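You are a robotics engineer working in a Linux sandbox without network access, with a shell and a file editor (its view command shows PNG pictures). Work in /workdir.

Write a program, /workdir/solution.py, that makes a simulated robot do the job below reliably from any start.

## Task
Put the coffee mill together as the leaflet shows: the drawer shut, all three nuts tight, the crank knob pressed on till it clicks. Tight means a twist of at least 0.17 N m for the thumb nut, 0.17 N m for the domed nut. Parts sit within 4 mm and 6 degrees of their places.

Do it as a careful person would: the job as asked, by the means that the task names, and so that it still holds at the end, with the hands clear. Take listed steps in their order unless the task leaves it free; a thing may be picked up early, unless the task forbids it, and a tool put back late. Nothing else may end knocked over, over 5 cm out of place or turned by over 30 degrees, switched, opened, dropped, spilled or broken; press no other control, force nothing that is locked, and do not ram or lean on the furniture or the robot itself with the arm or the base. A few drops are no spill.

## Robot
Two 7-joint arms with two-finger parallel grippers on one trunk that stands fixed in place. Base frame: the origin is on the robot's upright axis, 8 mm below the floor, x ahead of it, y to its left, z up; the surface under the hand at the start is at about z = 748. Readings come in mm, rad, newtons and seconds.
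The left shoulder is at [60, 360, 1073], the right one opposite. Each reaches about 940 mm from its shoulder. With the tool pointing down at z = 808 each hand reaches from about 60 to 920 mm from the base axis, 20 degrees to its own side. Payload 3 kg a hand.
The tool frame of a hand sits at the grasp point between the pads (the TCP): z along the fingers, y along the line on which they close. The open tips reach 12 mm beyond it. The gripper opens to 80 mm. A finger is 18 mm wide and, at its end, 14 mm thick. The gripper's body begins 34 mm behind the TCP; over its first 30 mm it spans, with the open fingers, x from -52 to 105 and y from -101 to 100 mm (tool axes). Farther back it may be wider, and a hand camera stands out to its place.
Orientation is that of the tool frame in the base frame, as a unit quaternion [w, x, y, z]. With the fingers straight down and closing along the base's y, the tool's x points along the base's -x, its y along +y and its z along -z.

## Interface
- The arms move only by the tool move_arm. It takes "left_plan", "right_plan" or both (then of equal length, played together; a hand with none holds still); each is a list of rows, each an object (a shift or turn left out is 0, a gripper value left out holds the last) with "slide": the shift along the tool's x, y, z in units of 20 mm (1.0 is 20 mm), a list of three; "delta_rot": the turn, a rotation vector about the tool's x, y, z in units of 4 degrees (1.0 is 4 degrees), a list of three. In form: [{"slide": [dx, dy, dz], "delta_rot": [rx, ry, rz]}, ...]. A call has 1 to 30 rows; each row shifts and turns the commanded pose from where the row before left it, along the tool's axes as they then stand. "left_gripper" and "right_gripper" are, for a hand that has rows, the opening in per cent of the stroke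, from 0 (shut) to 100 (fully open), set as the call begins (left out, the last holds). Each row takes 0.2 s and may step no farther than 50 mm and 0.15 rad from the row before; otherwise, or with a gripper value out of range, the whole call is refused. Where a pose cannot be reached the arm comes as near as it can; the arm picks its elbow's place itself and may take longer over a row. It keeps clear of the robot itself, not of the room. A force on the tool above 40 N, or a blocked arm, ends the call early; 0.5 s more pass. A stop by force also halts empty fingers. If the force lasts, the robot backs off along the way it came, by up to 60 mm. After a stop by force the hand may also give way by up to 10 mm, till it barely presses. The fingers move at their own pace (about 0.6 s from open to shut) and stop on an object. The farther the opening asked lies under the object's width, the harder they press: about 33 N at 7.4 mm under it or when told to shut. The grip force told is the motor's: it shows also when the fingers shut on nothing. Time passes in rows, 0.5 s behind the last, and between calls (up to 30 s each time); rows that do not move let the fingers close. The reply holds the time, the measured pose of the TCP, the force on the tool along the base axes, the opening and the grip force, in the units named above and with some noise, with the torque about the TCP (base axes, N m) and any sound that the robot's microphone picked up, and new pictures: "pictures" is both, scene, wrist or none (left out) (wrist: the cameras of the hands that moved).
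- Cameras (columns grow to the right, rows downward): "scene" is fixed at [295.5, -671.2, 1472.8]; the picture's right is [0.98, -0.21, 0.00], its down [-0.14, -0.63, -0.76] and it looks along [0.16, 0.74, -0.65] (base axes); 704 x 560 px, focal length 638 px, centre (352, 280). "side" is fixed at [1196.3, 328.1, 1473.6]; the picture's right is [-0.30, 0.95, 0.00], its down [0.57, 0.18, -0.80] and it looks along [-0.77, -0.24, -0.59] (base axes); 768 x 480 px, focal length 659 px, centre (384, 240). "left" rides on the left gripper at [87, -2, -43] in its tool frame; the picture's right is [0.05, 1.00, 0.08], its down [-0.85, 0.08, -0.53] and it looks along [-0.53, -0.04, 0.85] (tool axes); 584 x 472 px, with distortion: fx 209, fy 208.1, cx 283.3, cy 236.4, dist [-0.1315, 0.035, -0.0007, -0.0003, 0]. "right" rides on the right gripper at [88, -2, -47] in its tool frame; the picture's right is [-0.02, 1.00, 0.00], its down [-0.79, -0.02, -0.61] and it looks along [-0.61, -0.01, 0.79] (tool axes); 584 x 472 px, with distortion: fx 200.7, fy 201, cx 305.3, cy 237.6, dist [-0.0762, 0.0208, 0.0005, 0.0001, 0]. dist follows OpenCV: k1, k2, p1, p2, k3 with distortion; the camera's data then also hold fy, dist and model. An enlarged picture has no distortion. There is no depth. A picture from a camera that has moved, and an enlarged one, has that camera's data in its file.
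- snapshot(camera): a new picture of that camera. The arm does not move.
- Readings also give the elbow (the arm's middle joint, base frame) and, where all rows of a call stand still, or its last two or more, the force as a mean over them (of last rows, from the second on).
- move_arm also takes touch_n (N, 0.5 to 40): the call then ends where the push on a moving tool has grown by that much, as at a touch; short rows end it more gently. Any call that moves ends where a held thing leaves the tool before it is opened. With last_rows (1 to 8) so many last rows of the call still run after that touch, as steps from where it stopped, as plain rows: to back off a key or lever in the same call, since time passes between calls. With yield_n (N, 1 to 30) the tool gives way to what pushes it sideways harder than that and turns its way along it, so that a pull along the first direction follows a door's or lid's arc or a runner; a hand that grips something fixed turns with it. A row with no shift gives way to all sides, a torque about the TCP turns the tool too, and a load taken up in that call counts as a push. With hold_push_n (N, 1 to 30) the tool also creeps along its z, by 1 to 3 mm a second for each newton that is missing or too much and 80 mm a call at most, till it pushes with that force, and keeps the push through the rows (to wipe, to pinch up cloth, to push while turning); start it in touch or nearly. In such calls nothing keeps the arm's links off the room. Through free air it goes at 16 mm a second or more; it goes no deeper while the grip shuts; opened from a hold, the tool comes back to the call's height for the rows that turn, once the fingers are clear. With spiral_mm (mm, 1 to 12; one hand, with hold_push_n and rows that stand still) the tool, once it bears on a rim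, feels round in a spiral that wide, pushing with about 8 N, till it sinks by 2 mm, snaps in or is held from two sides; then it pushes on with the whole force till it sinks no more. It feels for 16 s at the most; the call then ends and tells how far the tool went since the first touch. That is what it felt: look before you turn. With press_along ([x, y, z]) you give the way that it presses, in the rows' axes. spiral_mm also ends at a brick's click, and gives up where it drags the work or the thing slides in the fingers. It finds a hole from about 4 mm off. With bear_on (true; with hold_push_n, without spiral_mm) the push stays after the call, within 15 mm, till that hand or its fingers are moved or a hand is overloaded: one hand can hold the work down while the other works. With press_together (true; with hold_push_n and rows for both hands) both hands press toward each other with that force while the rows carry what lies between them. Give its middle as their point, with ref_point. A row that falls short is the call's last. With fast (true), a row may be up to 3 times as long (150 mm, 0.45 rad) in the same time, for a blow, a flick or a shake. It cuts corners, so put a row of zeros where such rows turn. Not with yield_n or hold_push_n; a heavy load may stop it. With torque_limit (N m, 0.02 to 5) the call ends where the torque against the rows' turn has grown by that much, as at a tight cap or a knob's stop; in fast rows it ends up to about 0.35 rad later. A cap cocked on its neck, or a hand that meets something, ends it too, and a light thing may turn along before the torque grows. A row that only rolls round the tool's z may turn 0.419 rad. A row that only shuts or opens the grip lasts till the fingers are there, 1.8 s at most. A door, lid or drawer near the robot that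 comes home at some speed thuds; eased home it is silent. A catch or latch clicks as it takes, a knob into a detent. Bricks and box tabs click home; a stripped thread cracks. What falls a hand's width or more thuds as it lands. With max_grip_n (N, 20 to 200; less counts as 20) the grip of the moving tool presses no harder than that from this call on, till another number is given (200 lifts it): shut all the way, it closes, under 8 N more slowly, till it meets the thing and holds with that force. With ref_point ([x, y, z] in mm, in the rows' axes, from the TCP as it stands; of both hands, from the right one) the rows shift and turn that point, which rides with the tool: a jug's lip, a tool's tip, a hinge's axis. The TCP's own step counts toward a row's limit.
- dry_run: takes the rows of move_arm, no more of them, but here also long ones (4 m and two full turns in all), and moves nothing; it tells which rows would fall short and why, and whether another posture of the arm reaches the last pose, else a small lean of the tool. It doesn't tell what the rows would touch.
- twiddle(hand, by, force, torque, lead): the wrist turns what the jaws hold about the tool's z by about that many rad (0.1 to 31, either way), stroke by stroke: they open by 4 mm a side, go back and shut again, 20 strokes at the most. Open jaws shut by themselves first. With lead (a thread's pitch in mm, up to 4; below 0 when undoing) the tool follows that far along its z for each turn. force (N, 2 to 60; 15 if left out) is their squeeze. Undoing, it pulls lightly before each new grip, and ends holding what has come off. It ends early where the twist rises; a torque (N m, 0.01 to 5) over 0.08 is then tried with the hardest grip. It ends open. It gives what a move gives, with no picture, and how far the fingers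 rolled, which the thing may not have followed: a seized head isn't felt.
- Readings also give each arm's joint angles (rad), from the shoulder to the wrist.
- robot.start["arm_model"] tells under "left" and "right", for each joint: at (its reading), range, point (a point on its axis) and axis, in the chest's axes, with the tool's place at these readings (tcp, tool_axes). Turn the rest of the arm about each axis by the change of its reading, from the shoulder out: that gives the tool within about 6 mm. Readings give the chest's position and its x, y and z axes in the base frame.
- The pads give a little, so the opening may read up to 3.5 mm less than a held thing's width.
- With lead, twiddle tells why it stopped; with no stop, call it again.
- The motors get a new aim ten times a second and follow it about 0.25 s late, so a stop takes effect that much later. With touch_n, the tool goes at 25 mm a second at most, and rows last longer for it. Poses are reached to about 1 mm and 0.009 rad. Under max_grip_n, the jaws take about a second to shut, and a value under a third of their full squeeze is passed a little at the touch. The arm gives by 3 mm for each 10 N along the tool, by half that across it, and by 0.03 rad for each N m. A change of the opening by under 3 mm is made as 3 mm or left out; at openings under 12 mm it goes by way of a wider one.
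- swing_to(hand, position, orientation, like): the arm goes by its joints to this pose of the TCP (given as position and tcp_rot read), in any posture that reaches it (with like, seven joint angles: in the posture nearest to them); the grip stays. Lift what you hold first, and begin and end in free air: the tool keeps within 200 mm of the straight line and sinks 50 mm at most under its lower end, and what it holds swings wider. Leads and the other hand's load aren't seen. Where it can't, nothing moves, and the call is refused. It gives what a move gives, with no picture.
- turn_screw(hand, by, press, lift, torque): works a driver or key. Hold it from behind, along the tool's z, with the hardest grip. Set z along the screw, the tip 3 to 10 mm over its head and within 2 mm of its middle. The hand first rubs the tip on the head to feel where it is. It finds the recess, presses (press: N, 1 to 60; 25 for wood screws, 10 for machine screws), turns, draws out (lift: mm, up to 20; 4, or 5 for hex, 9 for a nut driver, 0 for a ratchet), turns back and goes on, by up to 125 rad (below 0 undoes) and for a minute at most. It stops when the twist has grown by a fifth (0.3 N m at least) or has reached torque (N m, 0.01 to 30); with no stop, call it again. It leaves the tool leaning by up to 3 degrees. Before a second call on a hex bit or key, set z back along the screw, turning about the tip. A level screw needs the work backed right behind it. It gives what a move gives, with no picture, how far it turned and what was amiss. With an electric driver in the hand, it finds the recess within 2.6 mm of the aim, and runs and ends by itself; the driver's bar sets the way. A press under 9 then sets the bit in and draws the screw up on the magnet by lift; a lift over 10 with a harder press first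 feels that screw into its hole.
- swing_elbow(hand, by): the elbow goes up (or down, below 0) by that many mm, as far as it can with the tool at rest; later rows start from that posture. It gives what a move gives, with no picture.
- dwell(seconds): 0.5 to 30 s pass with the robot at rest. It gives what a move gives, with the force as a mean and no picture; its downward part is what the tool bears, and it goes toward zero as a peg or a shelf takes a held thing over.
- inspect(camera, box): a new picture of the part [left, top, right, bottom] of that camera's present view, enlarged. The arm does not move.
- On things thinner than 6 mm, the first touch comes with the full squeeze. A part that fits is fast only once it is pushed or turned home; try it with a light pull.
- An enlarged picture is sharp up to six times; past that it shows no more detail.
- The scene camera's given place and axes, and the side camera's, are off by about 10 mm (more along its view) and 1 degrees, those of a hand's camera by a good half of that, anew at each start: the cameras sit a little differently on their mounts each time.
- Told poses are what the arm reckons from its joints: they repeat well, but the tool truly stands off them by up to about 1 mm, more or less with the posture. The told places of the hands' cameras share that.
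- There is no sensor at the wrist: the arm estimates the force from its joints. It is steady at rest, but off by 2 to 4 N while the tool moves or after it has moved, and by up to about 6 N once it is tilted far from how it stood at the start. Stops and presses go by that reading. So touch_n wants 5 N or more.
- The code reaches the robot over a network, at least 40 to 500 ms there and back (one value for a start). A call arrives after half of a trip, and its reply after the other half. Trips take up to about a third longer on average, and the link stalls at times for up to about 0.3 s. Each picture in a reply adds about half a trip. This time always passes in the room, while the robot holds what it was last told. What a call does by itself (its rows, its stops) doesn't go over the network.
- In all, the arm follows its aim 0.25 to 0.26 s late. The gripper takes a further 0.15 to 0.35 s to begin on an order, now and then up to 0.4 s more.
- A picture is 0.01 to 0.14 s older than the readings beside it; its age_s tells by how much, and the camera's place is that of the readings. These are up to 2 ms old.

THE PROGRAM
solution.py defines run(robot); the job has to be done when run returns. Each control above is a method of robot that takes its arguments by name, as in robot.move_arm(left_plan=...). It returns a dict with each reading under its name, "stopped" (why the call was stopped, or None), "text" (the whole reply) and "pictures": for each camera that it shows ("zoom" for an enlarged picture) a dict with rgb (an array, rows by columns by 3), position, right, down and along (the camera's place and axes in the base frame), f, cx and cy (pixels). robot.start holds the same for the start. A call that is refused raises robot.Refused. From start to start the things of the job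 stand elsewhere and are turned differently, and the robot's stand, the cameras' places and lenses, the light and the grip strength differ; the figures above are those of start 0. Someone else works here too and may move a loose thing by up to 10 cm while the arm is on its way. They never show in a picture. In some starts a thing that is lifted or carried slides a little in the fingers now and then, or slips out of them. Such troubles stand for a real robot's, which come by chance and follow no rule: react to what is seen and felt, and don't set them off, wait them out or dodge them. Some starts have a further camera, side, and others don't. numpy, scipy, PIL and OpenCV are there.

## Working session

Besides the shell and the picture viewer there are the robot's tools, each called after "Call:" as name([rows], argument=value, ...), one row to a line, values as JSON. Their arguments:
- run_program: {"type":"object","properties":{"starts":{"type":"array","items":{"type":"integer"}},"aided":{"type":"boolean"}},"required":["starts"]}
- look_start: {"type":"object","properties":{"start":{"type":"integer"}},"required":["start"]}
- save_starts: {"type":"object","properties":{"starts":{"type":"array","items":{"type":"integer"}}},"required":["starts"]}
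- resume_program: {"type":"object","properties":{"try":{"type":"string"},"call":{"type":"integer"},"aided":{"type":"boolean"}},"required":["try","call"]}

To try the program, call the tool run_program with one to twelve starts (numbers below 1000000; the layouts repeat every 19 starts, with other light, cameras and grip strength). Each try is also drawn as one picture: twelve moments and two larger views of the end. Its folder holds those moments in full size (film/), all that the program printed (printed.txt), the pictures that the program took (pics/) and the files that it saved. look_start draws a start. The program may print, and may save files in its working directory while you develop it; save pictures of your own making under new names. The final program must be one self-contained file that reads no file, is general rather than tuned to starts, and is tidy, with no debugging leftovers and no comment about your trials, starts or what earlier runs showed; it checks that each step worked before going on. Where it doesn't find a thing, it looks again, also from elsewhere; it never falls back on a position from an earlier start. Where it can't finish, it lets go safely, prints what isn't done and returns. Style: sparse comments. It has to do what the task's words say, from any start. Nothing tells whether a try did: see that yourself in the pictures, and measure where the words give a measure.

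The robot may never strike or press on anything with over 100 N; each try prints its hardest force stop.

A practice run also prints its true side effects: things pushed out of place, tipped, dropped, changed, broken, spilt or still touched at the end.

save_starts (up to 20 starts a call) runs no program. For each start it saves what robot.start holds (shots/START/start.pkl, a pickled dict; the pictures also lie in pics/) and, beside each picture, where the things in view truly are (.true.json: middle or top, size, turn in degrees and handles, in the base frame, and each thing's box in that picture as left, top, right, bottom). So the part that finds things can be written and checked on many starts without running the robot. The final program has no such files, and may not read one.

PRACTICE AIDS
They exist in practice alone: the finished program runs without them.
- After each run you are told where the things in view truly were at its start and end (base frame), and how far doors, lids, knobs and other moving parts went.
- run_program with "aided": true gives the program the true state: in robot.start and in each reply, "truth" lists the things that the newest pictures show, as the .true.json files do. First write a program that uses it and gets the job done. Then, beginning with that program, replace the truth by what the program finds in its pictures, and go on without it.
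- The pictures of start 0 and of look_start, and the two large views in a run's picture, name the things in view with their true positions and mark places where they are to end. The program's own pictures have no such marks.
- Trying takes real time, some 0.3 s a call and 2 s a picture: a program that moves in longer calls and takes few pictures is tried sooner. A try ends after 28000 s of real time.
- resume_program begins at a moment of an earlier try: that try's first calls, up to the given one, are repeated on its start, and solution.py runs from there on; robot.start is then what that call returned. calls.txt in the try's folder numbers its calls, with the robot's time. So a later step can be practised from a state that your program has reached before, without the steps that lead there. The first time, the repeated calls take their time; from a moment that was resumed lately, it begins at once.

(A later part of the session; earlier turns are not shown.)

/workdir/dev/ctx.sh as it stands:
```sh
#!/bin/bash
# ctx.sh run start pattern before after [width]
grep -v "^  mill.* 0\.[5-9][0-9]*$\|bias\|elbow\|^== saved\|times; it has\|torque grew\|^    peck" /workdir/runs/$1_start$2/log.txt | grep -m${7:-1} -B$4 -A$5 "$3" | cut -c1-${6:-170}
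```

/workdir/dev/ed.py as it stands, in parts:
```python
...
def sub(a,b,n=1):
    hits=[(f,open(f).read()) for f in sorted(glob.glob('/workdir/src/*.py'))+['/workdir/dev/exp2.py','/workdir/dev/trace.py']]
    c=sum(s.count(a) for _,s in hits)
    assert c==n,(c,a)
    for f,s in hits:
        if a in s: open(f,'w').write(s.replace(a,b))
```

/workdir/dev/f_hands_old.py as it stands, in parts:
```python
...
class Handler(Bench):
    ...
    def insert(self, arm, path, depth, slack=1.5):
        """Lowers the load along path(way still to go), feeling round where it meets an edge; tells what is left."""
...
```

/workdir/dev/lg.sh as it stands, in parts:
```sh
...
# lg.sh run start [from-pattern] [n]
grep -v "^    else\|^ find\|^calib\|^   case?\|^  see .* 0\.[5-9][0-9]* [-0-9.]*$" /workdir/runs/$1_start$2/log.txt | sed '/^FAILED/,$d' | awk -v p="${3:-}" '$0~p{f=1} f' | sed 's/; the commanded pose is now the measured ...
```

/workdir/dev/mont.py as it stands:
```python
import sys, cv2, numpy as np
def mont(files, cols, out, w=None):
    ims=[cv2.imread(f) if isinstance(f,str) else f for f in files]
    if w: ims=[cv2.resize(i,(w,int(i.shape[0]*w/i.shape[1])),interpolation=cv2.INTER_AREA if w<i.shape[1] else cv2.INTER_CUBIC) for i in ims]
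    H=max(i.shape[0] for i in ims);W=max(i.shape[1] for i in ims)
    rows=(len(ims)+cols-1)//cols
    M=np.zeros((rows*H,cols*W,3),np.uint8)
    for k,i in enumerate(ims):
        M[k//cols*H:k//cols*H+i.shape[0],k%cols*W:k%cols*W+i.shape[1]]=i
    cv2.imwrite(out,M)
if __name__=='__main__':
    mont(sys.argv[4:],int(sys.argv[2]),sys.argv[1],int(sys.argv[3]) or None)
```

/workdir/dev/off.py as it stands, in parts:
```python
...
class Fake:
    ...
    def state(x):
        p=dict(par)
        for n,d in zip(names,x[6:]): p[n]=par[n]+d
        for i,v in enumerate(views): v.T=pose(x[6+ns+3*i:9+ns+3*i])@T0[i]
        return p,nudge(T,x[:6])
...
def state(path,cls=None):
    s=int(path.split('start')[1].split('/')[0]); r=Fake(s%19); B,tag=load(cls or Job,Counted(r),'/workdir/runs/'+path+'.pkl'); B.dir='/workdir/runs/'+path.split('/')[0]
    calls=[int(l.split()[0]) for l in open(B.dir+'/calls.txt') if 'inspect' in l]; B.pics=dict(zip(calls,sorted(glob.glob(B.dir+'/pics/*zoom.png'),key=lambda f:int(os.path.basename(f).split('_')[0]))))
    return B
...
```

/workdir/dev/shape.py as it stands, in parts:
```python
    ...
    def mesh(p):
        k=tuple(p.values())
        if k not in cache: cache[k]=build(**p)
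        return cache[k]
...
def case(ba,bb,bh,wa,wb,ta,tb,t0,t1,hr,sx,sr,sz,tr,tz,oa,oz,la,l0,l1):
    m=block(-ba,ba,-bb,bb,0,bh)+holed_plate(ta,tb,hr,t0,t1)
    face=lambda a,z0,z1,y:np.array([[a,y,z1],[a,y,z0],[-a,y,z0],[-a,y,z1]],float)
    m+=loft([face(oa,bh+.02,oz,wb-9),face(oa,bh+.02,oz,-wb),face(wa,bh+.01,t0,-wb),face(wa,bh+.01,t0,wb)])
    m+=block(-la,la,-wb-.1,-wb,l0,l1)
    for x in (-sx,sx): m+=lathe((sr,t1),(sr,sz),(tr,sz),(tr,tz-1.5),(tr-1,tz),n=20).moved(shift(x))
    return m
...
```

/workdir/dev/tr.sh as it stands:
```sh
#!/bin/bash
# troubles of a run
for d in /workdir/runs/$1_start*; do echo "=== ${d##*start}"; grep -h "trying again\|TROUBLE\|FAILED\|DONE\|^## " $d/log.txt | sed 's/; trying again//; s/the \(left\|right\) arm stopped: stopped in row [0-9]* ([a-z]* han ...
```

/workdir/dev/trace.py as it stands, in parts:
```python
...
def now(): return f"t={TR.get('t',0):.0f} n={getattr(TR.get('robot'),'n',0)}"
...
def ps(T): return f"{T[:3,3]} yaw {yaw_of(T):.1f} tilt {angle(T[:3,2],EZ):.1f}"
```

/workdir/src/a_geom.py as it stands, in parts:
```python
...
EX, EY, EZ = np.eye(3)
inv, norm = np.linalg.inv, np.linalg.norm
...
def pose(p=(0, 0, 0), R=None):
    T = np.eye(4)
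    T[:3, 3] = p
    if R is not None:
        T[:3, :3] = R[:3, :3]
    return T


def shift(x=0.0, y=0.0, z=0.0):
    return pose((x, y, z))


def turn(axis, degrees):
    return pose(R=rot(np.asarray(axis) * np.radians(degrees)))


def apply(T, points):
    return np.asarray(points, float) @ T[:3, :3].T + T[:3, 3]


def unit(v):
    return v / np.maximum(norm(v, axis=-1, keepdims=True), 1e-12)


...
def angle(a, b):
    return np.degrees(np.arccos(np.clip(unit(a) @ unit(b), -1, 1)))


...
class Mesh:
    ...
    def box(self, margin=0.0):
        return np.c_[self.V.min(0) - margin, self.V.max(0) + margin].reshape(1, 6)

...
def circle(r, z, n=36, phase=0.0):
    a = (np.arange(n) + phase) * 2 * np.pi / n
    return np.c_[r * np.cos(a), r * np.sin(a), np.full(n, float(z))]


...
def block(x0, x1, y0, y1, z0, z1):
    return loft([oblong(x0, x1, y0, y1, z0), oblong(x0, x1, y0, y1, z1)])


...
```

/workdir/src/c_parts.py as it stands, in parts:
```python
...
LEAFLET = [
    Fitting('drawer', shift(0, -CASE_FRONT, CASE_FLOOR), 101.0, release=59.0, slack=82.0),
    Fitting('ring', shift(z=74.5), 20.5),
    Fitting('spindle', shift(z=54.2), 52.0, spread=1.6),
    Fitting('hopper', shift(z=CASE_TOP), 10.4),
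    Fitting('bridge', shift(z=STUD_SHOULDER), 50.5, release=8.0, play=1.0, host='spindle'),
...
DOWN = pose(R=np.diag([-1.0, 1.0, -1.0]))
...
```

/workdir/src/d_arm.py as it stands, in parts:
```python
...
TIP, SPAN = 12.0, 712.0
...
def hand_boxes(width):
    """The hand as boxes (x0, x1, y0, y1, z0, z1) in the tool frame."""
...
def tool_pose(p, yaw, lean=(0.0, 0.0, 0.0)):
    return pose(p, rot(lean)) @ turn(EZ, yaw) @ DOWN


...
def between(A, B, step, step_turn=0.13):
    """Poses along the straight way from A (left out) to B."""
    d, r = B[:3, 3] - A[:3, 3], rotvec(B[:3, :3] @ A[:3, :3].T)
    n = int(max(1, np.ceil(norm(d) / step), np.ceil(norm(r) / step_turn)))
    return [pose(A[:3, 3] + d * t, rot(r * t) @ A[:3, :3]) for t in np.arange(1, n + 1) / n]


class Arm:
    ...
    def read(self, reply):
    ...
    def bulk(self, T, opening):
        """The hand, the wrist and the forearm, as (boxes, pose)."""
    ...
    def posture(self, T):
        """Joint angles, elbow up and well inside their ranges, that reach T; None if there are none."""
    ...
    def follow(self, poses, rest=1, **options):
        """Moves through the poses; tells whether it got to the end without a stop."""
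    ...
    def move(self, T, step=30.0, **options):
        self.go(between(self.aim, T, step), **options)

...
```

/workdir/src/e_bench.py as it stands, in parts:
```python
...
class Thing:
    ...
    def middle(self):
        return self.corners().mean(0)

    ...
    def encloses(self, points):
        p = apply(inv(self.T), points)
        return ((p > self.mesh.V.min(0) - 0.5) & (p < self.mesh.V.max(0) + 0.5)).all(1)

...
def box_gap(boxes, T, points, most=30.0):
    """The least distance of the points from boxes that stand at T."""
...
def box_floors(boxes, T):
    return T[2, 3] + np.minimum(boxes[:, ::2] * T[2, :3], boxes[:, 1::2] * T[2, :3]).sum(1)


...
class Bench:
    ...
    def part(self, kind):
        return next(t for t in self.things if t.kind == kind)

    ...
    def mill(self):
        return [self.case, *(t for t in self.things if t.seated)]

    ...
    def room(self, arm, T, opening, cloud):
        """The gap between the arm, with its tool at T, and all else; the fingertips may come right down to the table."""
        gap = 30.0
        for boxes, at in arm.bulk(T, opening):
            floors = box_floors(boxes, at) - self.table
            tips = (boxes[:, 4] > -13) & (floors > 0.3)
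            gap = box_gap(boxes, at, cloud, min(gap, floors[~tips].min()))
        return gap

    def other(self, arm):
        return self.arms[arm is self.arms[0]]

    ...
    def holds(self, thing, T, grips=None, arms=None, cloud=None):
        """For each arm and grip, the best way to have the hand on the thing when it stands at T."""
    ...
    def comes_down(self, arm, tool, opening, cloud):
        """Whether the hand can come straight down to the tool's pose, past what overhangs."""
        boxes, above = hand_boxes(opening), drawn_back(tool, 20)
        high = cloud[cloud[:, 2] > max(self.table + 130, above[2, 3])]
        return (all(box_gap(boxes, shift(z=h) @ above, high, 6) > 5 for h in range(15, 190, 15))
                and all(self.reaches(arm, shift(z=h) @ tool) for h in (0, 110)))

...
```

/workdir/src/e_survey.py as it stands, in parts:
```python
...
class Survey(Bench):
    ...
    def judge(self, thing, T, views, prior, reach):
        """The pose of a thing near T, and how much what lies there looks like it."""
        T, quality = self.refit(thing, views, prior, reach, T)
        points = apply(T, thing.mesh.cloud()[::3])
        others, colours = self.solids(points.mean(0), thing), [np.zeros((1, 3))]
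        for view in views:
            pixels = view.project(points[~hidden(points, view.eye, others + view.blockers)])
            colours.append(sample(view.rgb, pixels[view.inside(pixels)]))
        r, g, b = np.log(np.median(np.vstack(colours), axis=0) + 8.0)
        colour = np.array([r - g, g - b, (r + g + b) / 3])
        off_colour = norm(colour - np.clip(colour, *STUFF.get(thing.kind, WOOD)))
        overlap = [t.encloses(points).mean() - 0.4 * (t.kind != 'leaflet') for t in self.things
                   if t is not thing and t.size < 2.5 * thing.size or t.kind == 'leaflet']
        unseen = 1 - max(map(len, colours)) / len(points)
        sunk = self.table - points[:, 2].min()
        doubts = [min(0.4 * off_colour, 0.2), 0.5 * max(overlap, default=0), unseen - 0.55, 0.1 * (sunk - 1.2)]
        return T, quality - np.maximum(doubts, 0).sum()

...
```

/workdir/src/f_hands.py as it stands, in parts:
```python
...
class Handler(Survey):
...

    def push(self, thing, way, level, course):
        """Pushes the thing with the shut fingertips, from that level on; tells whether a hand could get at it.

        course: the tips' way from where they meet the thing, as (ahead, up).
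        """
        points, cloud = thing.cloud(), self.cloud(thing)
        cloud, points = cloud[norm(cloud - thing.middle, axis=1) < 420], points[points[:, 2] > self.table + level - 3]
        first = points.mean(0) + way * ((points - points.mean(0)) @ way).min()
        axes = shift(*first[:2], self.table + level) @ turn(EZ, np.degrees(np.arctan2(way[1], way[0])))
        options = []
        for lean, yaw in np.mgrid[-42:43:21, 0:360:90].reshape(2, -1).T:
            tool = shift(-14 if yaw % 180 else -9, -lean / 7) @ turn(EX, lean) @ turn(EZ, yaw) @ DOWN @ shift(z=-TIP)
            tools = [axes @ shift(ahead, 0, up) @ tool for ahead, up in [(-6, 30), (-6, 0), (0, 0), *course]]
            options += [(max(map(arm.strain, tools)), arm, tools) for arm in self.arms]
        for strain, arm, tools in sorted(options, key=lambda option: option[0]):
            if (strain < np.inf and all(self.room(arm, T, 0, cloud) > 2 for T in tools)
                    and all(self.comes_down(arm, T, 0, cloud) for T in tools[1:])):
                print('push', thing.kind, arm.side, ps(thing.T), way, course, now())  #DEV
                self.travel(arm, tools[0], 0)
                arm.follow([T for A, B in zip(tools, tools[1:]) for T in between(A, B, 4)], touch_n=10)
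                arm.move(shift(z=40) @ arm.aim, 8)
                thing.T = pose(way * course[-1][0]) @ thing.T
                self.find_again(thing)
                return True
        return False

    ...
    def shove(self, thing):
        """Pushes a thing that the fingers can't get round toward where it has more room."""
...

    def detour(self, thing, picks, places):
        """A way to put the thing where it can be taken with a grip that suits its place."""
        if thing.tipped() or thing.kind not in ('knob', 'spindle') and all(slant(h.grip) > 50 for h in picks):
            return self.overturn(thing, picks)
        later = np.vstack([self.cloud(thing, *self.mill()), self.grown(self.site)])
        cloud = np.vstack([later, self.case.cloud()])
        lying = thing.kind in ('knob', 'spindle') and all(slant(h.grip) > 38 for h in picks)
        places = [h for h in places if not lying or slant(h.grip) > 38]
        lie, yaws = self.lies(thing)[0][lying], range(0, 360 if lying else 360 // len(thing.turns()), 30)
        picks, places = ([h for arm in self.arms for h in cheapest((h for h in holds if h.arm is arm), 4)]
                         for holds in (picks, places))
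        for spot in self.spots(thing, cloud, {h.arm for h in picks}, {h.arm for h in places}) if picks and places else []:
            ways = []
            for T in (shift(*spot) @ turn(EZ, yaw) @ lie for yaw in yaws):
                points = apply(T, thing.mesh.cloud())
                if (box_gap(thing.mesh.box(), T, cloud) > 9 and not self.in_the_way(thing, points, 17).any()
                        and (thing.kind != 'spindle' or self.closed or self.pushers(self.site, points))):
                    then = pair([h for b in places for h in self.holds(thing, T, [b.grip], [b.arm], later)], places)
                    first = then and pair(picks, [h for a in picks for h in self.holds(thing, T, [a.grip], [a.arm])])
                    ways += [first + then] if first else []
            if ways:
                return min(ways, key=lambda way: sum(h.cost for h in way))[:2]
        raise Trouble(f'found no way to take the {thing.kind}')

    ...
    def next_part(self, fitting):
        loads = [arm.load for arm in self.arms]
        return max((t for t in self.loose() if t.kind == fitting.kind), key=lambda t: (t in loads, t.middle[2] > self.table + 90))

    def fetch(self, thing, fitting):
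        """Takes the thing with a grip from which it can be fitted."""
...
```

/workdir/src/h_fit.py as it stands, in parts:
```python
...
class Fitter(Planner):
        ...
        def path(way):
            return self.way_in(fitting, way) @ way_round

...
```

View /workdir/v/a.png

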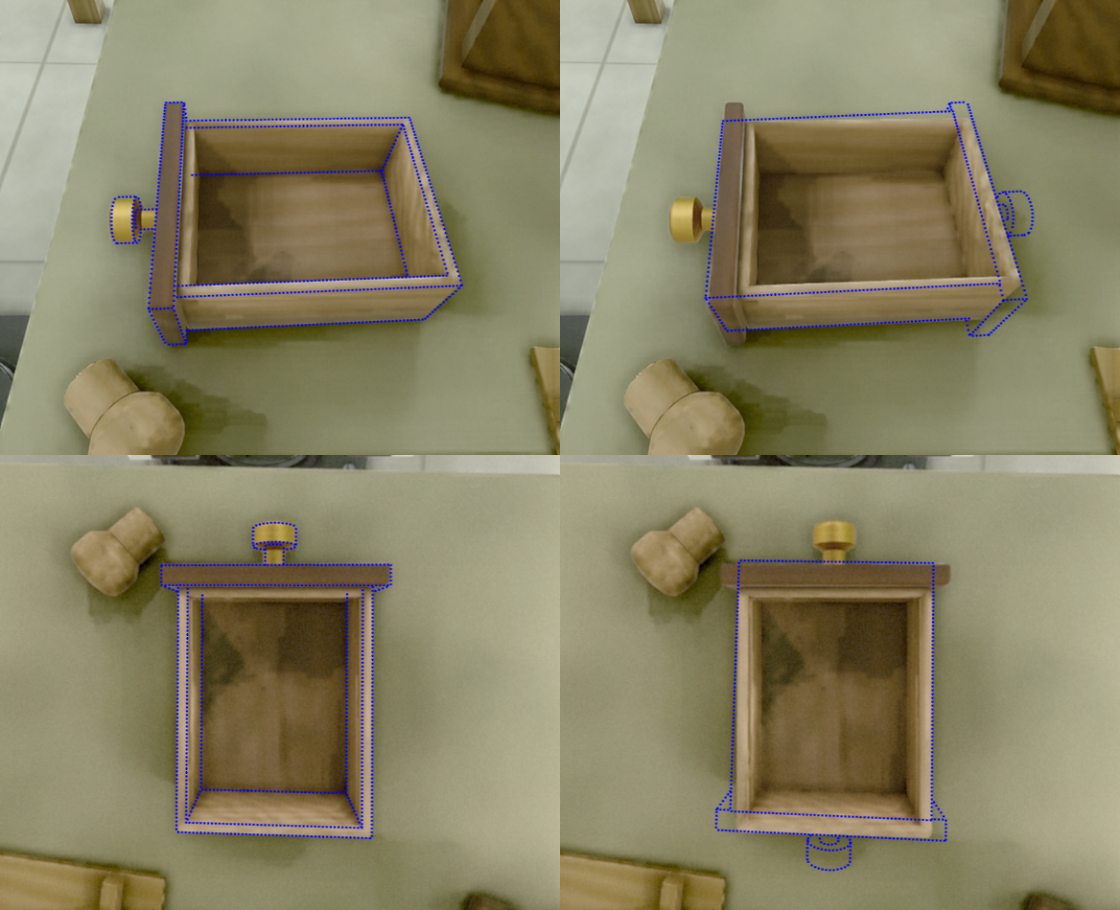

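```bash
cd /workdir && dev/tr.sh 061 | sed -n '/=== 145/,$p' | cut -c1-200; dev/ctx.sh 061 148 "n=553" 12 30 180
```

```text
=== 145
the left arm stopped: the held thing left the tool t=882 n=423 fit_part>line_up>travel>fly>go 
the right arm stopped: the arm was blocked t=1463 n=720 fit_part 
the right arm stopped: the arm was blocked t=1477 n=727 recover>find_again>vantage>travel>fly>go 
DONE t=1752 n=879
=== 146
the ring is not where it was t=156 n=75 make_room>move_in>put_aside>carry>take 
the right arm stopped: the held thing left the tool t=754 n=377 fit_part>fetch>carry>travel>fly>go 
the right arm stopped: the held thing left the tool t=1095 n=530 fit_part>fetch>carry>travel>fly>go 
DONE t=1810 n=915
=== 147
the domed nut has slipped t=869 n=405 fit_part>fetch>get_at>uncover>put_aside>carry>check_hold 
the thumb nut is not where it was t=904 n=424 fit_part>fetch>take 
the thumb nut is nowhere to be seen t=1044 n=513 recover>find_again>find_anywhere 
the thumb nut is not where it was t=1074 n=530 fit_part>fetch>carry>take 
the domed nut has slipped t=1154 n=585 fit_part>fetch>get_at>uncover>put_aside>carry>check_hold 
the thumb nut is not where it was t=1205 n=608 fit_part>fetch>take 
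the domed nut is not where it was t=1287 n=657 fit_part>fetch>get_at>uncover>put_aside>carry>take 
DONE t=2290 n=1167
=== 148
the domed nut is not where it was t=586 n=287 fit_part>fetch>get_at>uncover>put_aside>carry>take 
the left arm stopped: the held thing left the tool t=1162 n=553 fit_part>fetch>carry>travel>fly>go 
found no way to get at the sleeve t=1185 n=566 fit_part>fetch>get_at 
found no way to get at the sleeve t=1233 n=579 fit_part>fetch>get_at 
found no way to get at the sleeve t=1280 n=592 fit_part>fetch>get_at 
found no way to get at the sleeve t=1327 n=605 fit_part>fetch>get_at 
found no way to get at the sleeve t=1374 n=618 fit_part>fetch>get_at 
found no way to get at the sleeve t=1422 n=631 fit_part>fetch>get_at 
found no way to get at the sleeve t=1469 n=644 fit_part>fetch>get_at 
found no way to get at the sleeve t=1516 n=657 fit_part>fetch>get_at 
found no way to get at the sleeve t=1563 n=670 fit_part>fetch>get_at 
FAILED t=1563 n=670 Traceback (most recent call last):
    else: B.assemble(undone); B.withdraw(); print('DONE',now())=== 149
the lid did not go in t=994 n=486 fit_part>mount>put_on 
the lid did not go in t=1024 n=505 fit_part>mount>put_on 
the lid has turned in the fingers t=1034 n=511 fit_part>line_up>check_hold 
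something lies where the lid was to go t=1056 n=520 fit_part>fetch>carry>set_down 
the lid did not go in t=1168 n=584 fit_part>mount>put_on 
DONE t=1764 n=903
  inhand [-0.29 -0.48  0.59] yaw 0.1 tilt 1.3 0.67 11.7 vs grip [ 0.19 -0.17 -0.76] yaw 0.1 tilt 0.7
  down to 0.82 [0.17 0.42] [-1.  -1.2  1.7] t=1122 n=533
  over lid [ -0.83  -0.32 133.51] yaw 179.6 tilt 1.7 [0.73, 0.73, 0.73, 0.65, 0.65] 
 mounted lid [0.36 0.89 1.75] t=1128 n=539
carry sleeve to [636.   436.   737.24] yaw -30.0 tilt 0.0
take sleeve left 6.8 lean 36 open 14 t=1128 n=539
   > 1139.4 right right hand out of reach, approached as far as the arm can: row 1
  see sleeve [658.95 210.02 737.23] yaw -0.4 tilt 0.0 0.57 0.0
  see sleeve [658.85 210.27 737.99] yaw -0.1 tilt 1.0 0.63 0.0
  width 15.0 15.6 26.1 z 0.5
   > 1161.9 left stopped in row 6 (left hand): the held thing left the tool; the commanded pose is now the measured one
the left arm stopped: the held thing left the tool; trying again
!! TROUBLE t=1162 n=553 fit_part>mount>put_on>fetch>carry>travel>fly>go 
 find sleeve [([681.0, 222.0], 0.52), ([672.0, 214.0], 0.5), ([684.0, 214.0], 0.47)]
  see sleeve [681.84 221.98 745.63] yaw -136.9 tilt 90.0 0.6 0.0
found no way to get at the sleeve; trying again
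!! TROUBLE t=1185 n=566 fit_part>mount>put_on>fetch>get_at 
 find sleeve [([681.0, 223.0], 0.52), ([673.0, 214.0], 0.5), ([672.0, 225.0], 0.41)]
  see sleeve [672.69 214.   745.63] yaw -137.2 tilt 90.0 0.57 0.0
found no way to get at the sleeve; trying again
!! TROUBLE t=1233 n=579 fit_part>mount>put_on>fetch>get_at 
 find sleeve [([672.0, 214.0], 0.53), ([681.0, 223.0], 0.52), ([677.0, 219.0], 0.4)]
  see sleeve [681.83 222.07 745.63] yaw -137.9 tilt 90.0 0.57 0.0
found no way to get at the sleeve; trying again
!! TROUBLE t=1280 n=592 fit_part>mount>put_on>fetch>get_at 
 find sleeve [([672.0, 215.0], 0.53), ([681.0, 223.0], 0.51), ([671.0, 219.0], 0.41)]
  see sleeve [681.83 221.96 745.62] yaw -137.7 tilt 90.0 0.59 0.0
found no way to get at the sleeve; trying again
!! TROUBLE t=1327 n=605 fit_part>mount>put_on>fetch>get_at 
 find sleeve [([681.0, 223.0], 0.51), ([673.0, 213.0], 0.47), ([684.0, 214.0], 0.43)]
  see sleeve [672.76 213.63 745.63] yaw -136.2 tilt 90.0 0.57 0.0
found no way to get at the sleeve; trying again
!! TROUBLE t=1374 n=618 fit_part>mount>put_on>fetch>get_at 
 find sleeve [([681.0, 223.0], 0.52), ([672.0, 215.0], 0.49), ([671.0, 218.0], 0.41)]
  see sleeve [681.76 222.15 745.62] yaw -137.9 tilt 90.0 0.58 0.0
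found no way to get at the sleeve; trying again
!! TROUBLE t=1422 n=631 fit_part>mount>put_on>fetch>get_at 
 find sleeve [([681.0, 223.0], 0.51), ([672.0, 214.0], 0.47), ([671.0, 219.0], 0.42)]
  see sleeve [681.85 222.12 745.63] yaw -137.5 tilt 90.0 0.58 0.0
found no way to get at the sleeve; trying again
!! TROUBLE t=1469 n=644 fit_part>mount>put_on>fetch>get_at 
 find sleeve [([681.0, 223.0], 0.53), ([672.0, 214.0], 0.51), ([672.0, 219.0], 0.42)]
  see sleeve [681.53 221.85 745.61] yaw -137.6 tilt 90.0 0.58 0.0
```

View /workdir/runs/061_start148/film.png

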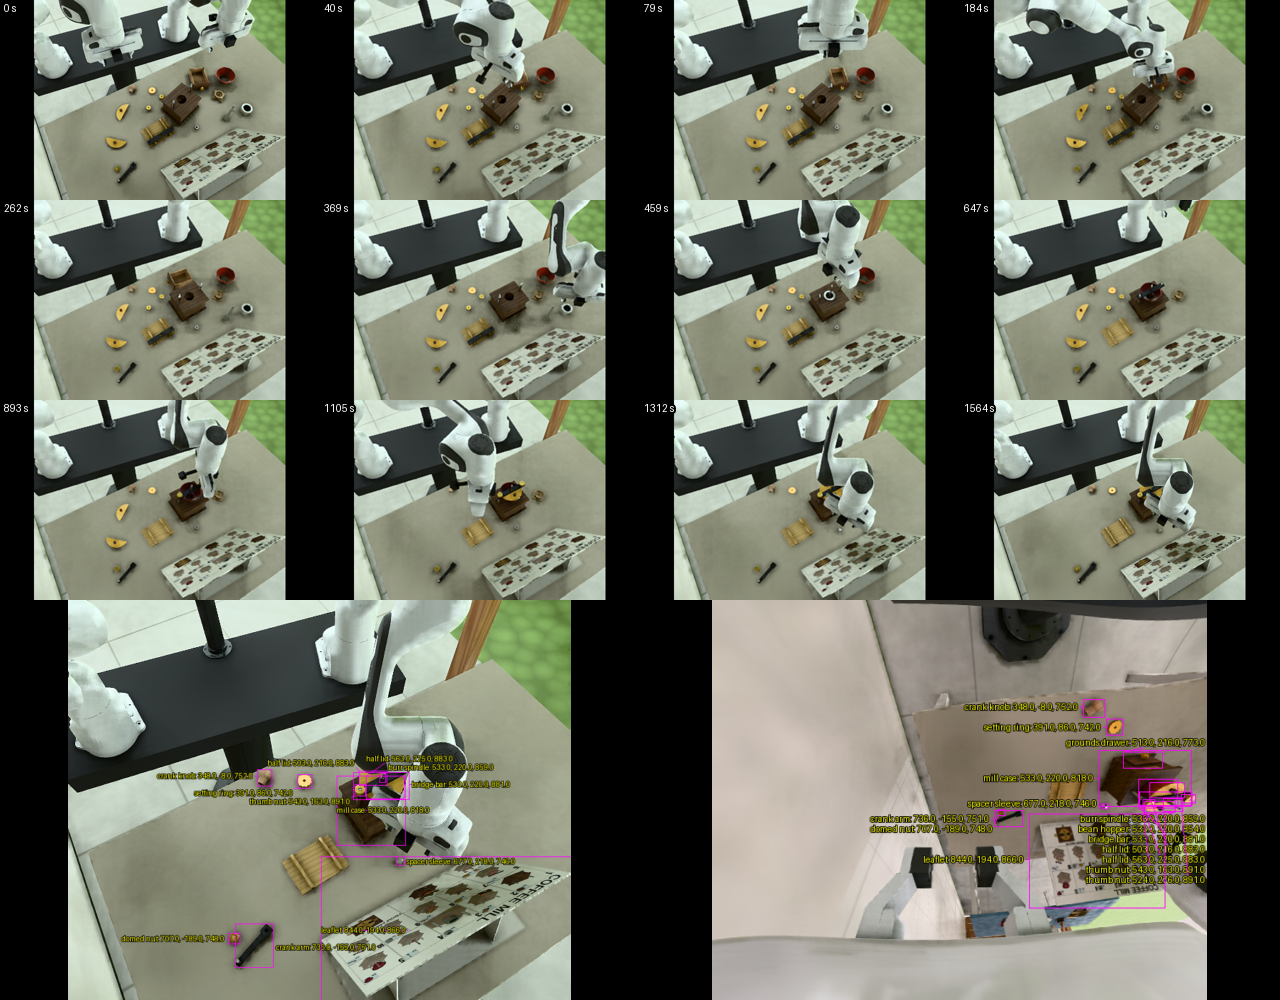

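```bash
cd /workdir && cat /tmp/t.py; cat > /tmp/a.py <<'E'
exec(open('dev/off.py').read())
B=state('061_start148/state_566'); t=B.part('sleeve')
print(ps(t.T),ps(B.case.T),ps(B.part('leaflet').T))
def push(thing,way,level,course):
    self=B
    points, cloud = thing.cloud(), self.cloud(thing)
    cloud, points = cloud[norm(cloud - thing.middle, axis=1) < 420], points[points[:, 2] > self.table + level - 3]
    first = points.mean(0) + way * ((points - points.mean(0)) @ way).min()
    axes = shift(*first[:2], self.table + level) @ turn(EZ, np.degrees(np.arctan2(way[1], way[0])))
    options = []
    for lean, yaw in np.mgrid[-42:43:21, 0:360:90].reshape(2, -1).T:
        tool = shift(-14 if yaw % 180 else -9, -lean / 7) @ turn(EX, lean) @ turn(EZ, yaw) @ DOWN @ shift(z=-TIP)
        tools = [axes @ shift(ahead, 0, up) @ tool for ahead, up in [(-6, 30), (-6, 0), (0, 0), *course]]
        for arm in self.arms:
            s=max(map(arm.strain,tools))
            if s<np.inf: options.append((round(min(self.room(arm,T,0,cloud) for T in tools),1),int(lean),int(yaw),arm.side[0],[int(self.comes_down(arm,T,0,cloud)) for T in tools[1:]]))
    print(round(np.degrees(np.arctan2(way[1],way[0]))),course[-1],sorted(options)[::-1][:3])
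    return False
B.push=push
B.shove(t)
print([(h.arm.side,round(h.cost,1)) for h in B.holds(t,t.T,cloud=B.cloud(t,B.part('leaflet')))][:5])
print([(h.arm.side,round(h.cost,1)) for h in B.holds(t,t.T,cloud=B.cloud(t,*B.mill()))][:5])
E
python3 /tmp/a.py | sed 's/np.float64//g'
```

```text
exec(open('/workdir/dev/off.py').read())
import builtins
class Sim(Rehearsal):
    shove=Handler.shove
    def travel(s,arm,T,o=None): arm.aim=T
    def find_again(s,t): s.pushes+=1
Arm.follow=lambda s,*a,**k:True
name,seed=sys.argv[1],int(sys.argv[2]); rng=np.random.default_rng(seed)
B0=state(name); print=lambda *a:None
for k in range(int(sys.argv[3])):
    B=Sim(B0); B.pushes=0; f=LEAFLET[len(B.mill())-1+rng.integers(2)]; t=B.next_part(f)
    for _ in range(200):
        lies=sum(B.lies(t),[]); lie=lies[rng.integers(min(len(lies),2))]
        T=shift(*apply(B.case.T,[rng.uniform(80,135),rng.uniform(-50,50),0])[:2])@turn(EZ,rng.uniform(0,360))@lie
        if box_gap(t.mesh.box(),T,B.cloud(t))>1: break
    t.T=T; p=apply(inv(B.case.T),t.middle); t0=time.time()
    try: B.fetch(t,f); r='ok'
    except Trouble as e: r=str(e)
    builtins.print(f.kind,p[:2].round(),round(angle(T[:3,2],EZ)),r,B.pushes,round(time.time()-t0),flush=True)
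[681.84 221.98 745.63] yaw -136.9 tilt 90.0 [533.82 220.   737.05] yaw -80.7 tilt 0.0 [751.   182.07 742.18] yaw -83.0 tilt 0.0
-105 (30, 0) [((0.0), 21, 90, 'l', [0, 0, 0, 0]), ((0.0), 0, 270, 'l', [1, 1, 1, 1]), ((0.0), 0, 180, 'l', [0, 0, 0, 0])]
-90 (30, 0) [((0.0), 21, 270, 'l', [0, 0, 0, 0]), ((0.0), 21, 90, 'l', [0, 0, 0, 0]), ((0.0), 0, 270, 'l', [1, 1, 1, 1])]
-75 (30, 0) [((0.0), 21, 270, 'l', [0, 0, 0, 0]), ((0.0), 21, 90, 'l', [0, 0, 0, 0]), ((0.0), 0, 270, 'l', [1, 1, 1, 1])]
-60 (30, 0) [((0.0), 21, 270, 'r', [0, 0, 0, 0]), ((0.0), 21, 270, 'l', [0, 0, 0, 0]), ((0.0), 21, 90, 'r', [0, 0, 0, 0])]
-45 (30, 0) [((0.0), 42, 270, 'r', [0, 0, 0, 0]), ((0.0), 42, 270, 'l', [0, 0, 0, 0]), ((0.0), 21, 270, 'r', [0, 0, 0, 0])]
-30 (30, 0) [((0.0), 42, 270, 'l', [0, 0, 0, 0]), ((0.0), 21, 270, 'l', [0, 0, 0, 0]), ((0.0), 21, 90, 'r', [0, 0, 0, 0])]
120 (75, 0) [((0.0), 42, 270, 'l', [0, 0, 0, 0]), ((0.0), 21, 270, 'l', [1, 1, 1, 0]), ((0.0), 21, 90, 'l', [1, 1, 1, 1])]
135 (60, 0) [((0.0), 42, 270, 'l', [0, 0, 0, 0]), ((0.0), 21, 270, 'l', [1, 1, 1, 0]), ((0.0), 21, 90, 'l', [1, 1, 1, 1])]
90 (105, 0) [((0.0), 21, 270, 'l', [1, 1, 1, 1]), ((0.0), 21, 90, 'l', [1, 1, 1, 1]), ((0.0), 0, 270, 'l', [0, 0, 0, 1])]
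105 (105, 0) [((0.0), 21, 270, 'l', [1, 1, 1, 1]), ((0.0), 21, 90, 'l', [1, 1, 1, 1]), ((0.0), 0, 270, 'l', [1, 0, 0, 0])]
45 (15, 0) [((0.0), 42, 270, 'l', [1, 1, 1, 0]), ((0.0), 21, 270, 'l', [1, 1, 1, 1]), ((0.0), 0, 270, 'l', [0, 1, 1, 1])]
60 (30, 0) [((0.0), 21, 270, 'l', [0, 0, 1, 1]), ((0.0), 0, 270, 'l', [0, 0, 0, 1]), ((0.0), 0, 180, 'l', [0, 0, 0, 0])]
75 (30, 0) [((0.0), 21, 270, 'l', [1, 1, 1, 1]), ((0.0), 21, 90, 'l', [1, 1, 1, 1]), ((0.0), 0, 270, 'l', [0, 0, 0, 0])]
-15 (30, 0) [((0.0), 42, 270, 'l', [0, 0, 0, 0]), ((0.0), 21, 270, 'l', [0, 0, 0, 0]), ((0.0), 0, 270, 'l', [0, 0, 0, 0])]
0 (30, 0) [((0.0), 42, 270, 'l', [0, 0, 0, 0]), ((0.0), 21, 270, 'l', [0, 0, 0, 0]), ((0.0), 0, 270, 'l', [0, 0, 0, 0])]
15 (15, 0) [((0.0), 42, 270, 'l', [0, 1, 1, 1]), ((0.0), 21, 270, 'l', [0, 0, 0, 0]), ((0.0), 0, 270, 'l', [0, 0, 0, 0])]
30 (15, 0) [((0.0), 42, 270, 'l', [1, 1, 1, 1]), ((0.0), 21, 270, 'l', [1, 1, 1, 1]), ((0.0), 0, 270, 'l', [0, 0, 0, 0])]
-120 (15, 0) [((0.0), 21, 90, 'l', [0, 0, 0, 0]), ((0.0), 0, 180, 'l', [1, 1, 0, 0]), ((0.0), 0, 90, 'l', [1, 1, 1, 1])]
150 (15, 0) [((0.0), 42, 270, 'l', [0, 0, 0, 0]), ((0.0), 21, 270, 'l', [1, 1, 1, 1]), ((0.0), 21, 90, 'l', [1, 1, 1, 1])]
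165 (15, 0) [((0.0), 42, 270, 'l', [0, 0, 0, 0]), ((0.0), 21, 270, 'l', [0, 1, 1, 0]), ((0.0), 21, 90, 'l', [0, 1, 1, 0])]
180 (15, 0) [((0.0), 42, 270, 'l', [1, 1, 1, 1]), ((0.0), 21, 90, 'l', [1, 1, 0, 0]), ((0.0), 0, 180, 'l', [1, 0, 0, 0])]
-165 (15, 0) [((0.0), 21, 90, 'l', [1, 0, 0, 0]), ((0.0), 0, 180, 'l', [1, 0, 0, 0]), ((0.0), 0, 90, 'l', [1, 0, 0, 0])]
-150 (30, 0) [((0.0), 21, 90, 'l', [0, 0, 0, 0]), ((0.0), 0, 180, 'l', [1, 1, 1, 1]), ((0.0), 0, 90, 'l', [1, 0, 0, 0])]
-135 (15, 0) [((0.0), 21, 90, 'l', [0, 0, 0, 0]), ((0.0), 0, 180, 'l', [1, 1, 1, 1]), ((0.0), 0, 90, 'l', [1, 1, 1, 1])]
[('left', (3.5)), ('left', (3.4)), ('left', (4.1)), ('left', (4.1)), ('left', (5.3))]
[('left', (7.3)), ('left', (6.2)), ('right', (10.3)), ('left', (5.6)), ('right', (9.9))]
```

```bash
cd /workdir && cat > /tmp/e.py <<'E'
import sys; sys.path.insert(0,'/workdir/dev'); from ed import *
sub('''        options = []
        for lean, yaw in np.mgrid[-42:43:21, 0:360:90].reshape(2, -1).T:
            tool = shift(-14 if yaw % 180 else -9, -lean / 7) @ turn(EX, lean) @ turn(EZ, yaw) @ DOWN @ shift(z=-TIP)
            tools = [axes @ shift(ahead, 0, up) @ tool for ahead, up in [(-6, 30), (-6, 0), (0, 0), *course]]
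            options += [(max(map(arm.strain, tools)), arm, tools) for arm in self.arms]
        for strain, arm, tools in sorted(options, key=lambda option: option[0]):
            if (strain < np.inf and all(self.room(arm, T, 0, cloud) > 2 for T in tools)
                    and all(self.comes_down(arm, T, 0, cloud) for T in tools[1:])):
''','''        fingers, options = np.vstack([block(*box).V for box in hand_boxes(0)[:10]]), []
        for lean in np.vstack([0 * EX, circle(0.25, 0, 8), circle(0.5, 0, 12), circle(0.75, 0, 16)]):
            for yaw in range(0, 360, 30):
                tool = tool_pose((0, 0, 0), yaw, lean) @ shift(z=-TIP)
                x, y, z = apply(tool, fingers).T
                low = z - z.min() < max(np.ptp(points[:, 2]) - 3, 5)
                tool = shift(-x[low].max(), -y[low].mean(), -z.min()) @ tool
                tools = [axes @ shift(ahead, 0, up) @ tool for ahead, up in [(-6, 30), (-6, 0), (0, 0), *course]]
                askew = 6 * (yaw % 90 > 0) + 4 * abs(lean[1])
                options += [(arm.strain(tools[1]) + askew, arm, tools) for arm in self.arms]
        for _, arm, tools in sorted(options, key=lambda option: option[0]):
            if (all(arm.strain(T) < np.inf and self.room(arm, T, 0, cloud) > 2 for T in tools[::-1])
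                    and all(self.comes_down(arm, T, 0, cloud) for T in tools[1:])):
''')
E
cp -r src /tmp/src_061; cat dev/ed.py
cat > /tmp/t.py <<'E'
exec(open('/workdir/dev/off.py').read())
import builtins
class Sim(Rehearsal):
    shove=Handler.shove
    def travel(s,arm,T,o=None): arm.aim=T
    def find_again(s,t): s.pushes+=1
Arm.follow=lambda s,*a,**k:True
print=lambda *a:None
def late(s,left):
    for l in open(f'/workdir/runs/061_start{s}/log.txt'):
        if l.startswith('== saved') and f'({left}, None)' in l: return f'061_start{s}/state_{l.split()[2]}'
for s in map(int,sys.argv[2:]):
  rng=np.random.default_rng(s)
  for k in range(int(sys.argv[1])):
    left=[9,5,4,2,1][k%5]; nm=late(s,left)
    if not nm: continue
    B=Sim(state(nm)); B.pushes=0; f=LEAFLET[len(B.mill())-1]; t=B.next_part(f)
    for _ in range(200):
        lies=sum(B.lies(t),[]); lie=lies[rng.integers(min(len(lies),2))]
        T=shift(*apply(B.case.T@turn(EZ,rng.uniform(0,360)),[rng.uniform(80,190),0,0])[:2])@turn(EZ,rng.uniform(0,360))@lie
        if box_gap(t.mesh.box(),T,B.cloud(t))>1 and not B.part('leaflet').encloses(T[None,:3,3]+8*EZ).any(): break
    t.T=T; p=t.middle-B.case.middle; t0=time.time()
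    try: B.fetch(t,f); r='ok'
    except Trouble as e: r=str(e)
    builtins.print(s,f.kind,p[:2].round(),round(norm(p[:2])),round(angle(T[:3,2],EZ)),r,B.pushes,round(time.time()-t0),flush=True)
E
export OMP_NUM_THREADS=1 OPENBLAS_NUM_THREADS=1
(timeout 550 python3 /tmp/t.py 10 138 139 140 141 142 > /tmp/o1a.txt &  timeout 550 python3 /tmp/t.py 10 144 145 146 147 148 149 > /tmp/o1b.txt; wait); cat /tmp/o1?.txt | wc -l; cat /tmp/o1?.txt | grep -v " ok 0"
```

```text
import glob
def cut(f,a,b,new):
    p="/workdir/src/"+f; s=open(p).read(); i=s.index(a); j=s.index(b,i) if b else len(s); open(p,"w").write(s[:i]+new+s[j:])
def sub(a,b,n=1):
    hits=[(f,open(f).read()) for f in sorted(glob.glob('/workdir/src/*.py'))+['/workdir/dev/exp2.py','/workdir/dev/trace.py']]
    c=sum(s.count(a) for _,s in hits)
    assert c==n,(c,a)
    for f,s in hits:
        if a in s: open(f,'w').write(s.replace(a,b))
19
138 sleeve [142. -32.] 145 90 ok 1 260
138 knob [-39. 106.] 113 0 ok 1 65
138 setting ring [-11. 113.] 114 0 found no way to get at the setting ring 0 34
139 thumb nut [157. -45.] 163 0 found no way to get at the thumb nut 0 69
139 knob [163. -23.] 164 79 found no way to get at the knob 0 11
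144 thumb nut [ 82. -78.] 113 0 found no way to get at the thumb nut 1 217
144 sleeve [66. 58.] 88 90 found no way to get at the sleeve 0 157
144 setting ring [-39.  89.] 97 90 found no way to get at the setting ring 0 64
```

```bash
cd /workdir && uptime; ps aux --sort=-%cpu | head -4; cat > /tmp/a.py <<'E'
exec(open('dev/off.py').read())
B=state('061_start148/state_566'); t=B.part('sleeve'); a=B.arms[0]; cloud=B.cloud(t); cloud=cloud[norm(cloud-t.middle,axis=1)<420]; print(len(cloud))
T=tool_pose(t.middle+[0,0,8],90)
import timeit
for nm,f in dict(strain=lambda:a.strain(T),bulk=lambda:a.bulk(T,0),room=lambda:B.room(a,T,0,cloud),cd=lambda:B.comes_down(a,T,0,cloud),posture=lambda:a.posture(T),tp=lambda:tool_pose((0,0,0),3,EX*.3)).items(): print(nm,timeit.timeit(f,number=100)*10,'ms')
E
OMP_NUM_THREADS=1 python3 /tmp/a.py
```

```text
 08:37:02 up 21:50,  0 users,  load average: 1.11, 1.60, 1.23
USER       PID %CPU %MEM    VSZ   RSS TTY      STAT START   TIME COMMAND
root         1  0.4  0.3  67840 15168 ?        S<Ll Jan04   5:28 /process_api --firecracker-init --addr 0.0.0.0:2024 --max-ws-buffer-size 32768 --block-local-connections --log-vsock-port 5002 --control-vsock-port 5001 --listen-vsock-port 2024 --tcp-readiness-only --auth-required
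root      8668  0.3  0.0      0     0 ?        I    Jan04   3:09 [kdamond.0]
23215
strain 0.06291509009315632 ms
bulk 0.08509223000146449 ms
room 3.0902000100468285 ms
cd 0.360960139951203 ms
posture 0.5382838999503292 ms
tp 0.015013929951237515 ms
```

```bash
cd /workdir && cat > /tmp/e.py <<'E'
import sys; sys.path.insert(0,'/workdir/dev'); from ed import *
cut('e_bench.py','''        gap = 30.0
        for boxes, at in arm.bulk''','''    def other(''','''        gap, bulk = 30.0, arm.bulk(T, opening)
        for points in (cloud[::19], cloud):
            for boxes, at in bulk:
                floors = box_floors(boxes, at) - self.table
                tips = (boxes[:, 4] > -13) & (floors > 0.3)
                gap = box_gap(boxes, at, points, min(gap, floors[~tips].min()))
                if gap <= 0:
                    return gap
        return gap

''')
cut('f_hands.py','    def push(self','    def detour(','''    def pokes(self, thing, way, level, cloud):
        """Ways to set the shut fingertips, from that level up, behind the thing: (arm, the tool's pose), the best first."""
        points = thing.cloud()
        points = points[points[:, 2] > self.table + level - 3]
        first = points.mean(0) + way * ((points - points.mean(0)) @ way).min()
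        axes = shift(*first[:2], self.table + level) @ turn(EZ, np.degrees(np.arctan2(way[1], way[0])))
        fingers, options = np.vstack([block(*box).V for box in hand_boxes(0)[:10]]), []
        for lean in np.vstack([0 * EX, circle(0.25, 0, 8), circle(0.5, 0, 12), circle(0.75, 0, 16)]):
            for yaw in range(0, 360, 30):
                tool = tool_pose((0, 0, 0), yaw, lean)
                x, y, z = apply(tool, fingers).T
                low = z - z.min() < max(np.ptp(points[:, 2]) - 3, 8)
                T = axes @ shift(-x[low].max(), -y[low].mean(), -z.min()) @ tool
                options += [(arm.strain(T) + 6 * (yaw % 90 > 0) + 8 * abs(T[2, 1]), arm, T) for arm in self.arms]
        return ((arm, T) for _, arm, T in sorted(options, key=lambda option: option[0])
                if self.passes(arm, [pose(d) @ T for d in (0 * way, -6 * way, 30 * EZ - 6 * way)], cloud))

    def passes(self, arm, tools, cloud):
        return all(arm.strain(T) < np.inf and self.room(arm, T, 0, cloud) > 2 and self.comes_down(arm, T, 0, cloud) for T in tools)

    def push(self, thing, arm, T, course):
        """Moves the fingertips from T, where they meet the thing, by the shifts of the course."""
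        print('push', thing.kind, arm.side, ps(thing.T), 'tool', ps(T @ DOWN), course[-1], now())  #DEV
        back = -6 * unit(course[0] * [1, 1, 0])
        tools = [pose(d) @ T for d in (back + 30 * EZ, back, *course)]
        self.travel(arm, tools[0], 0)
        if not arm.follow([P for A, B in zip(tools, tools[1:]) for P in between(A, B, 4)], touch_n=10):
            arm.bumps.append(arm.T)
        arm.move(shift(z=40) @ arm.aim, 8)
        thing.T = shift(*course[-1][:2]) @ thing.T
        self.find_again(thing)

    def topple(self, thing):
        """Pushes over a thing that stands on an edge; tells whether a hand could get at it."""
        height, cloud = thing.cloud()[:, 2].max() - self.table, self.cloud(thing)
        way = unit((0.1 * thing.T[:3, 1] - thing.T[:3, 2]) * [1, 1, 0])
        course = [ahead * way + 0.1 * height * EZ for ahead in (0.5 * height, min(1.5 * height, 55))]
        for arm, T in self.pokes(thing, way, height - 7, cloud):
            if self.passes(arm, [pose(d) @ T for d in course], cloud):
                self.push(thing, arm, T, course)
                return True
        return False

    def openness(self, p, cloud):
        """In how many ways an upright hand can stand over p."""
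        tools = [tool_pose((*p[:2], self.table + 15), yaw) for yaw in range(0, 360, 30)]
        return sum(arm.strain(T) < 8 and self.room(arm, T, 45, cloud[::3]) > 4 for T in tools for arm in self.arms)

    def shove(self, thing):
        """Pushes a thing that the fingers can't get round toward where it has more room; tells whether there was a way."""
        cloud, level = self.cloud(thing), np.clip(thing.middle[2] - self.table - 4, 2, 8)
        points, tree, moves = thing.cloud()[::5, :2], cKDTree(cloud[cloud[:, 2] < self.table + 100, :2]), []
        for way in circle(1, 0, 16) @ self.case.T[:3, :3].T:
            pokes = islice(self.pokes(thing, way, level, cloud), 20)
            for d in np.outer(range(20, 161, 20), way):
                gap = tree.query(points + d[:2])[0].mean()
                if (gap < min(tree.query(points)[0].mean() - 1.5, thing.size / 2)
                        or cv2.pointPolygonTest(self.ground, (thing.middle + d)[:2], True) < -20):
                    break
                pokes = [(arm, T) for arm, T in pokes if self.passes(arm, [pose(d) @ T], cloud)]
                for arm, T in pokes[:1]:
                    gain = min(gap, 50) / 2 + 8 * min(self.openness(thing.middle + d, cloud), 7)
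                    moves.append((abs(norm(d) - 60) / 10 + arm.strain(T) - gain, arm, T, [d]))
        if moves:
            self.push(thing, *min(moves, key=lambda move: move[0])[1:])
        return bool(moves)

''')
sub('''        doubts = [min(0.4 * off_colour, 0.2), 0.5 * max(overlap, default=0), unseen - 0.55, 0.1 * (sunk - 1.2)]
''','''        plain = thing.kind == 'drawer' and T[2, 2] < -0.9  # upside down, it has no edge that it lacks when upright
        doubts = [min(0.4 * off_colour, 0.2), 0.5 * max(overlap, default=0), unseen - 0.55, 0.1 * (sunk - 1.2), 0.11 * plain]
''')
E
python3 /tmp/e.py
export OMP_NUM_THREADS=1 OPENBLAS_NUM_THREADS=1
(timeout 550 python3 /tmp/t.py 10 138 139 140 141 142 > /tmp/o1a.txt &  timeout 550 python3 /tmp/t.py 10 144 145 146 147 148 149 > /tmp/o1b.txt; wait); cat /tmp/o1?.txt | wc -l; cat /tmp/o1?.txt | grep -v " ok 0"
```

```text
104
138 sleeve [142. -32.] 145 90 ok 1 17
138 knob [-39. 106.] 113 0 ok 1 8
138 setting ring [-11. 113.] 114 0 ok 1 6
139 thumb nut [157. -45.] 163 0 found no way to get at the thumb nut 0 4
139 knob [163. -23.] 164 79 found no way to get at the knob 0 2
139 sleeve [94. 22.] 97 0 found no way to get at the sleeve 0 3
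139 setting ring [156. -69.] 170 0 found no way to get at the setting ring 1 5
140 setting ring [78. 84.] 115 0 found no way to get at the setting ring 1 6
140 domed nut [99. 46.] 109 0 found no way to get at the domed nut 0 4
140 sleeve [ 74. -92.] 118 0 found no way to get at the sleeve 0 5
140 knob [-61.  93.] 111 79 ok 2 11
141 domed nut [ 83. -75.] 112 90 found no way to get at the domed nut 1 14
141 knob [76. 63.] 98 79 found no way to get at the knob 0 4
141 thumb nut [-75. -58.] 95 90 found no way to get at the thumb nut 0 5
141 setting ring [143.  39.] 148 0 found no way to get at the setting ring 0 5
142 sleeve [127. -27.] 130 0 found no way to get at the sleeve 0 4
142 setting ring [-93.  48.] 105 0 found no way to get at the setting ring 0 4
142 setting ring [112. -76.] 135 0 found no way to get at the setting ring 0 3
142 domed nut [ 40. -93.] 101 90 found no way to get at the domed nut 2 17
142 knob [-117.   14.] 118 0 ok 1 7
144 thumb nut [ 82. -78.] 113 0 found no way to get at the thumb nut 1 10
144 sleeve [66. 58.] 88 90 found no way to get at the sleeve 0 5
144 setting ring [-39.  89.] 97 90 found no way to get at the setting ring 0 5
144 domed nut [-50.  85.] 98 90 found no way to get at the domed nut 0 5
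144 knob [172.  -1.] 172 79 found no way to get at the knob 1 10
144 sleeve [ 88. -61.] 107 90 found no way to get at the sleeve 0 5
144 knob [ 89. -67.] 111 0 found no way to get at the knob 0 4
145 thumb nut [173.  30.] 176 90 found no way to get at the thumb nut 4 17
145 setting ring [178.  25.] 180 0 found no way to get at the setting ring 1 6
145 thumb nut [-87.  40.] 96 0 found no way to get at the thumb nut 0 4
145 domed nut [ 62. -91.] 110 90 found no way to get at the domed nut 1 12
146 sleeve [41. 82.] 91 90 found no way to get at the sleeve 0 4
146 setting ring [ 50. 140.] 149 90 found no way to get at the setting ring 4 26
146 domed nut [ 74. 150.] 167 90 found no way to get at the domed nut 3 22
146 knob [61. 74.] 96 0 found no way to get at the knob 0 3
146 thumb nut [-93. -85.] 125 90 ok 1 21
146 sleeve [80. 61.] 101 90 found no way to get at the sleeve 0 5
146 domed nut [66. 88.] 110 90 found no way to get at the domed nut 1 11
146 knob [110. -67.] 129 0 found no way to get at the knob 0 3
147 knob [-103.  -40.] 110 0 ok 1 6
147 setting ring [-107.  -34.] 112 90 ok 1 10
147 domed nut [137. -42.] 143 0 found no way to get at the domed nut 0 6
147 knob [114. -39.] 120 79 found no way to get at the knob 0 5
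148 thumb nut [-116.   97.] 151 90 ok 1 23
148 sleeve [   2. -114.] 114 0 ok 1 11
149 sleeve [74. 70.] 102 0 found no way to get at the sleeve 0 5
149 thumb nut [176. -38.] 180 90 found no way to get at the thumb nut 1 8
149 sleeve [164. -14.] 165 90 found no way to get at the sleeve 1 8
149 domed nut [75. 76.] 106 90 found no way to get at the domed nut 0 5
```

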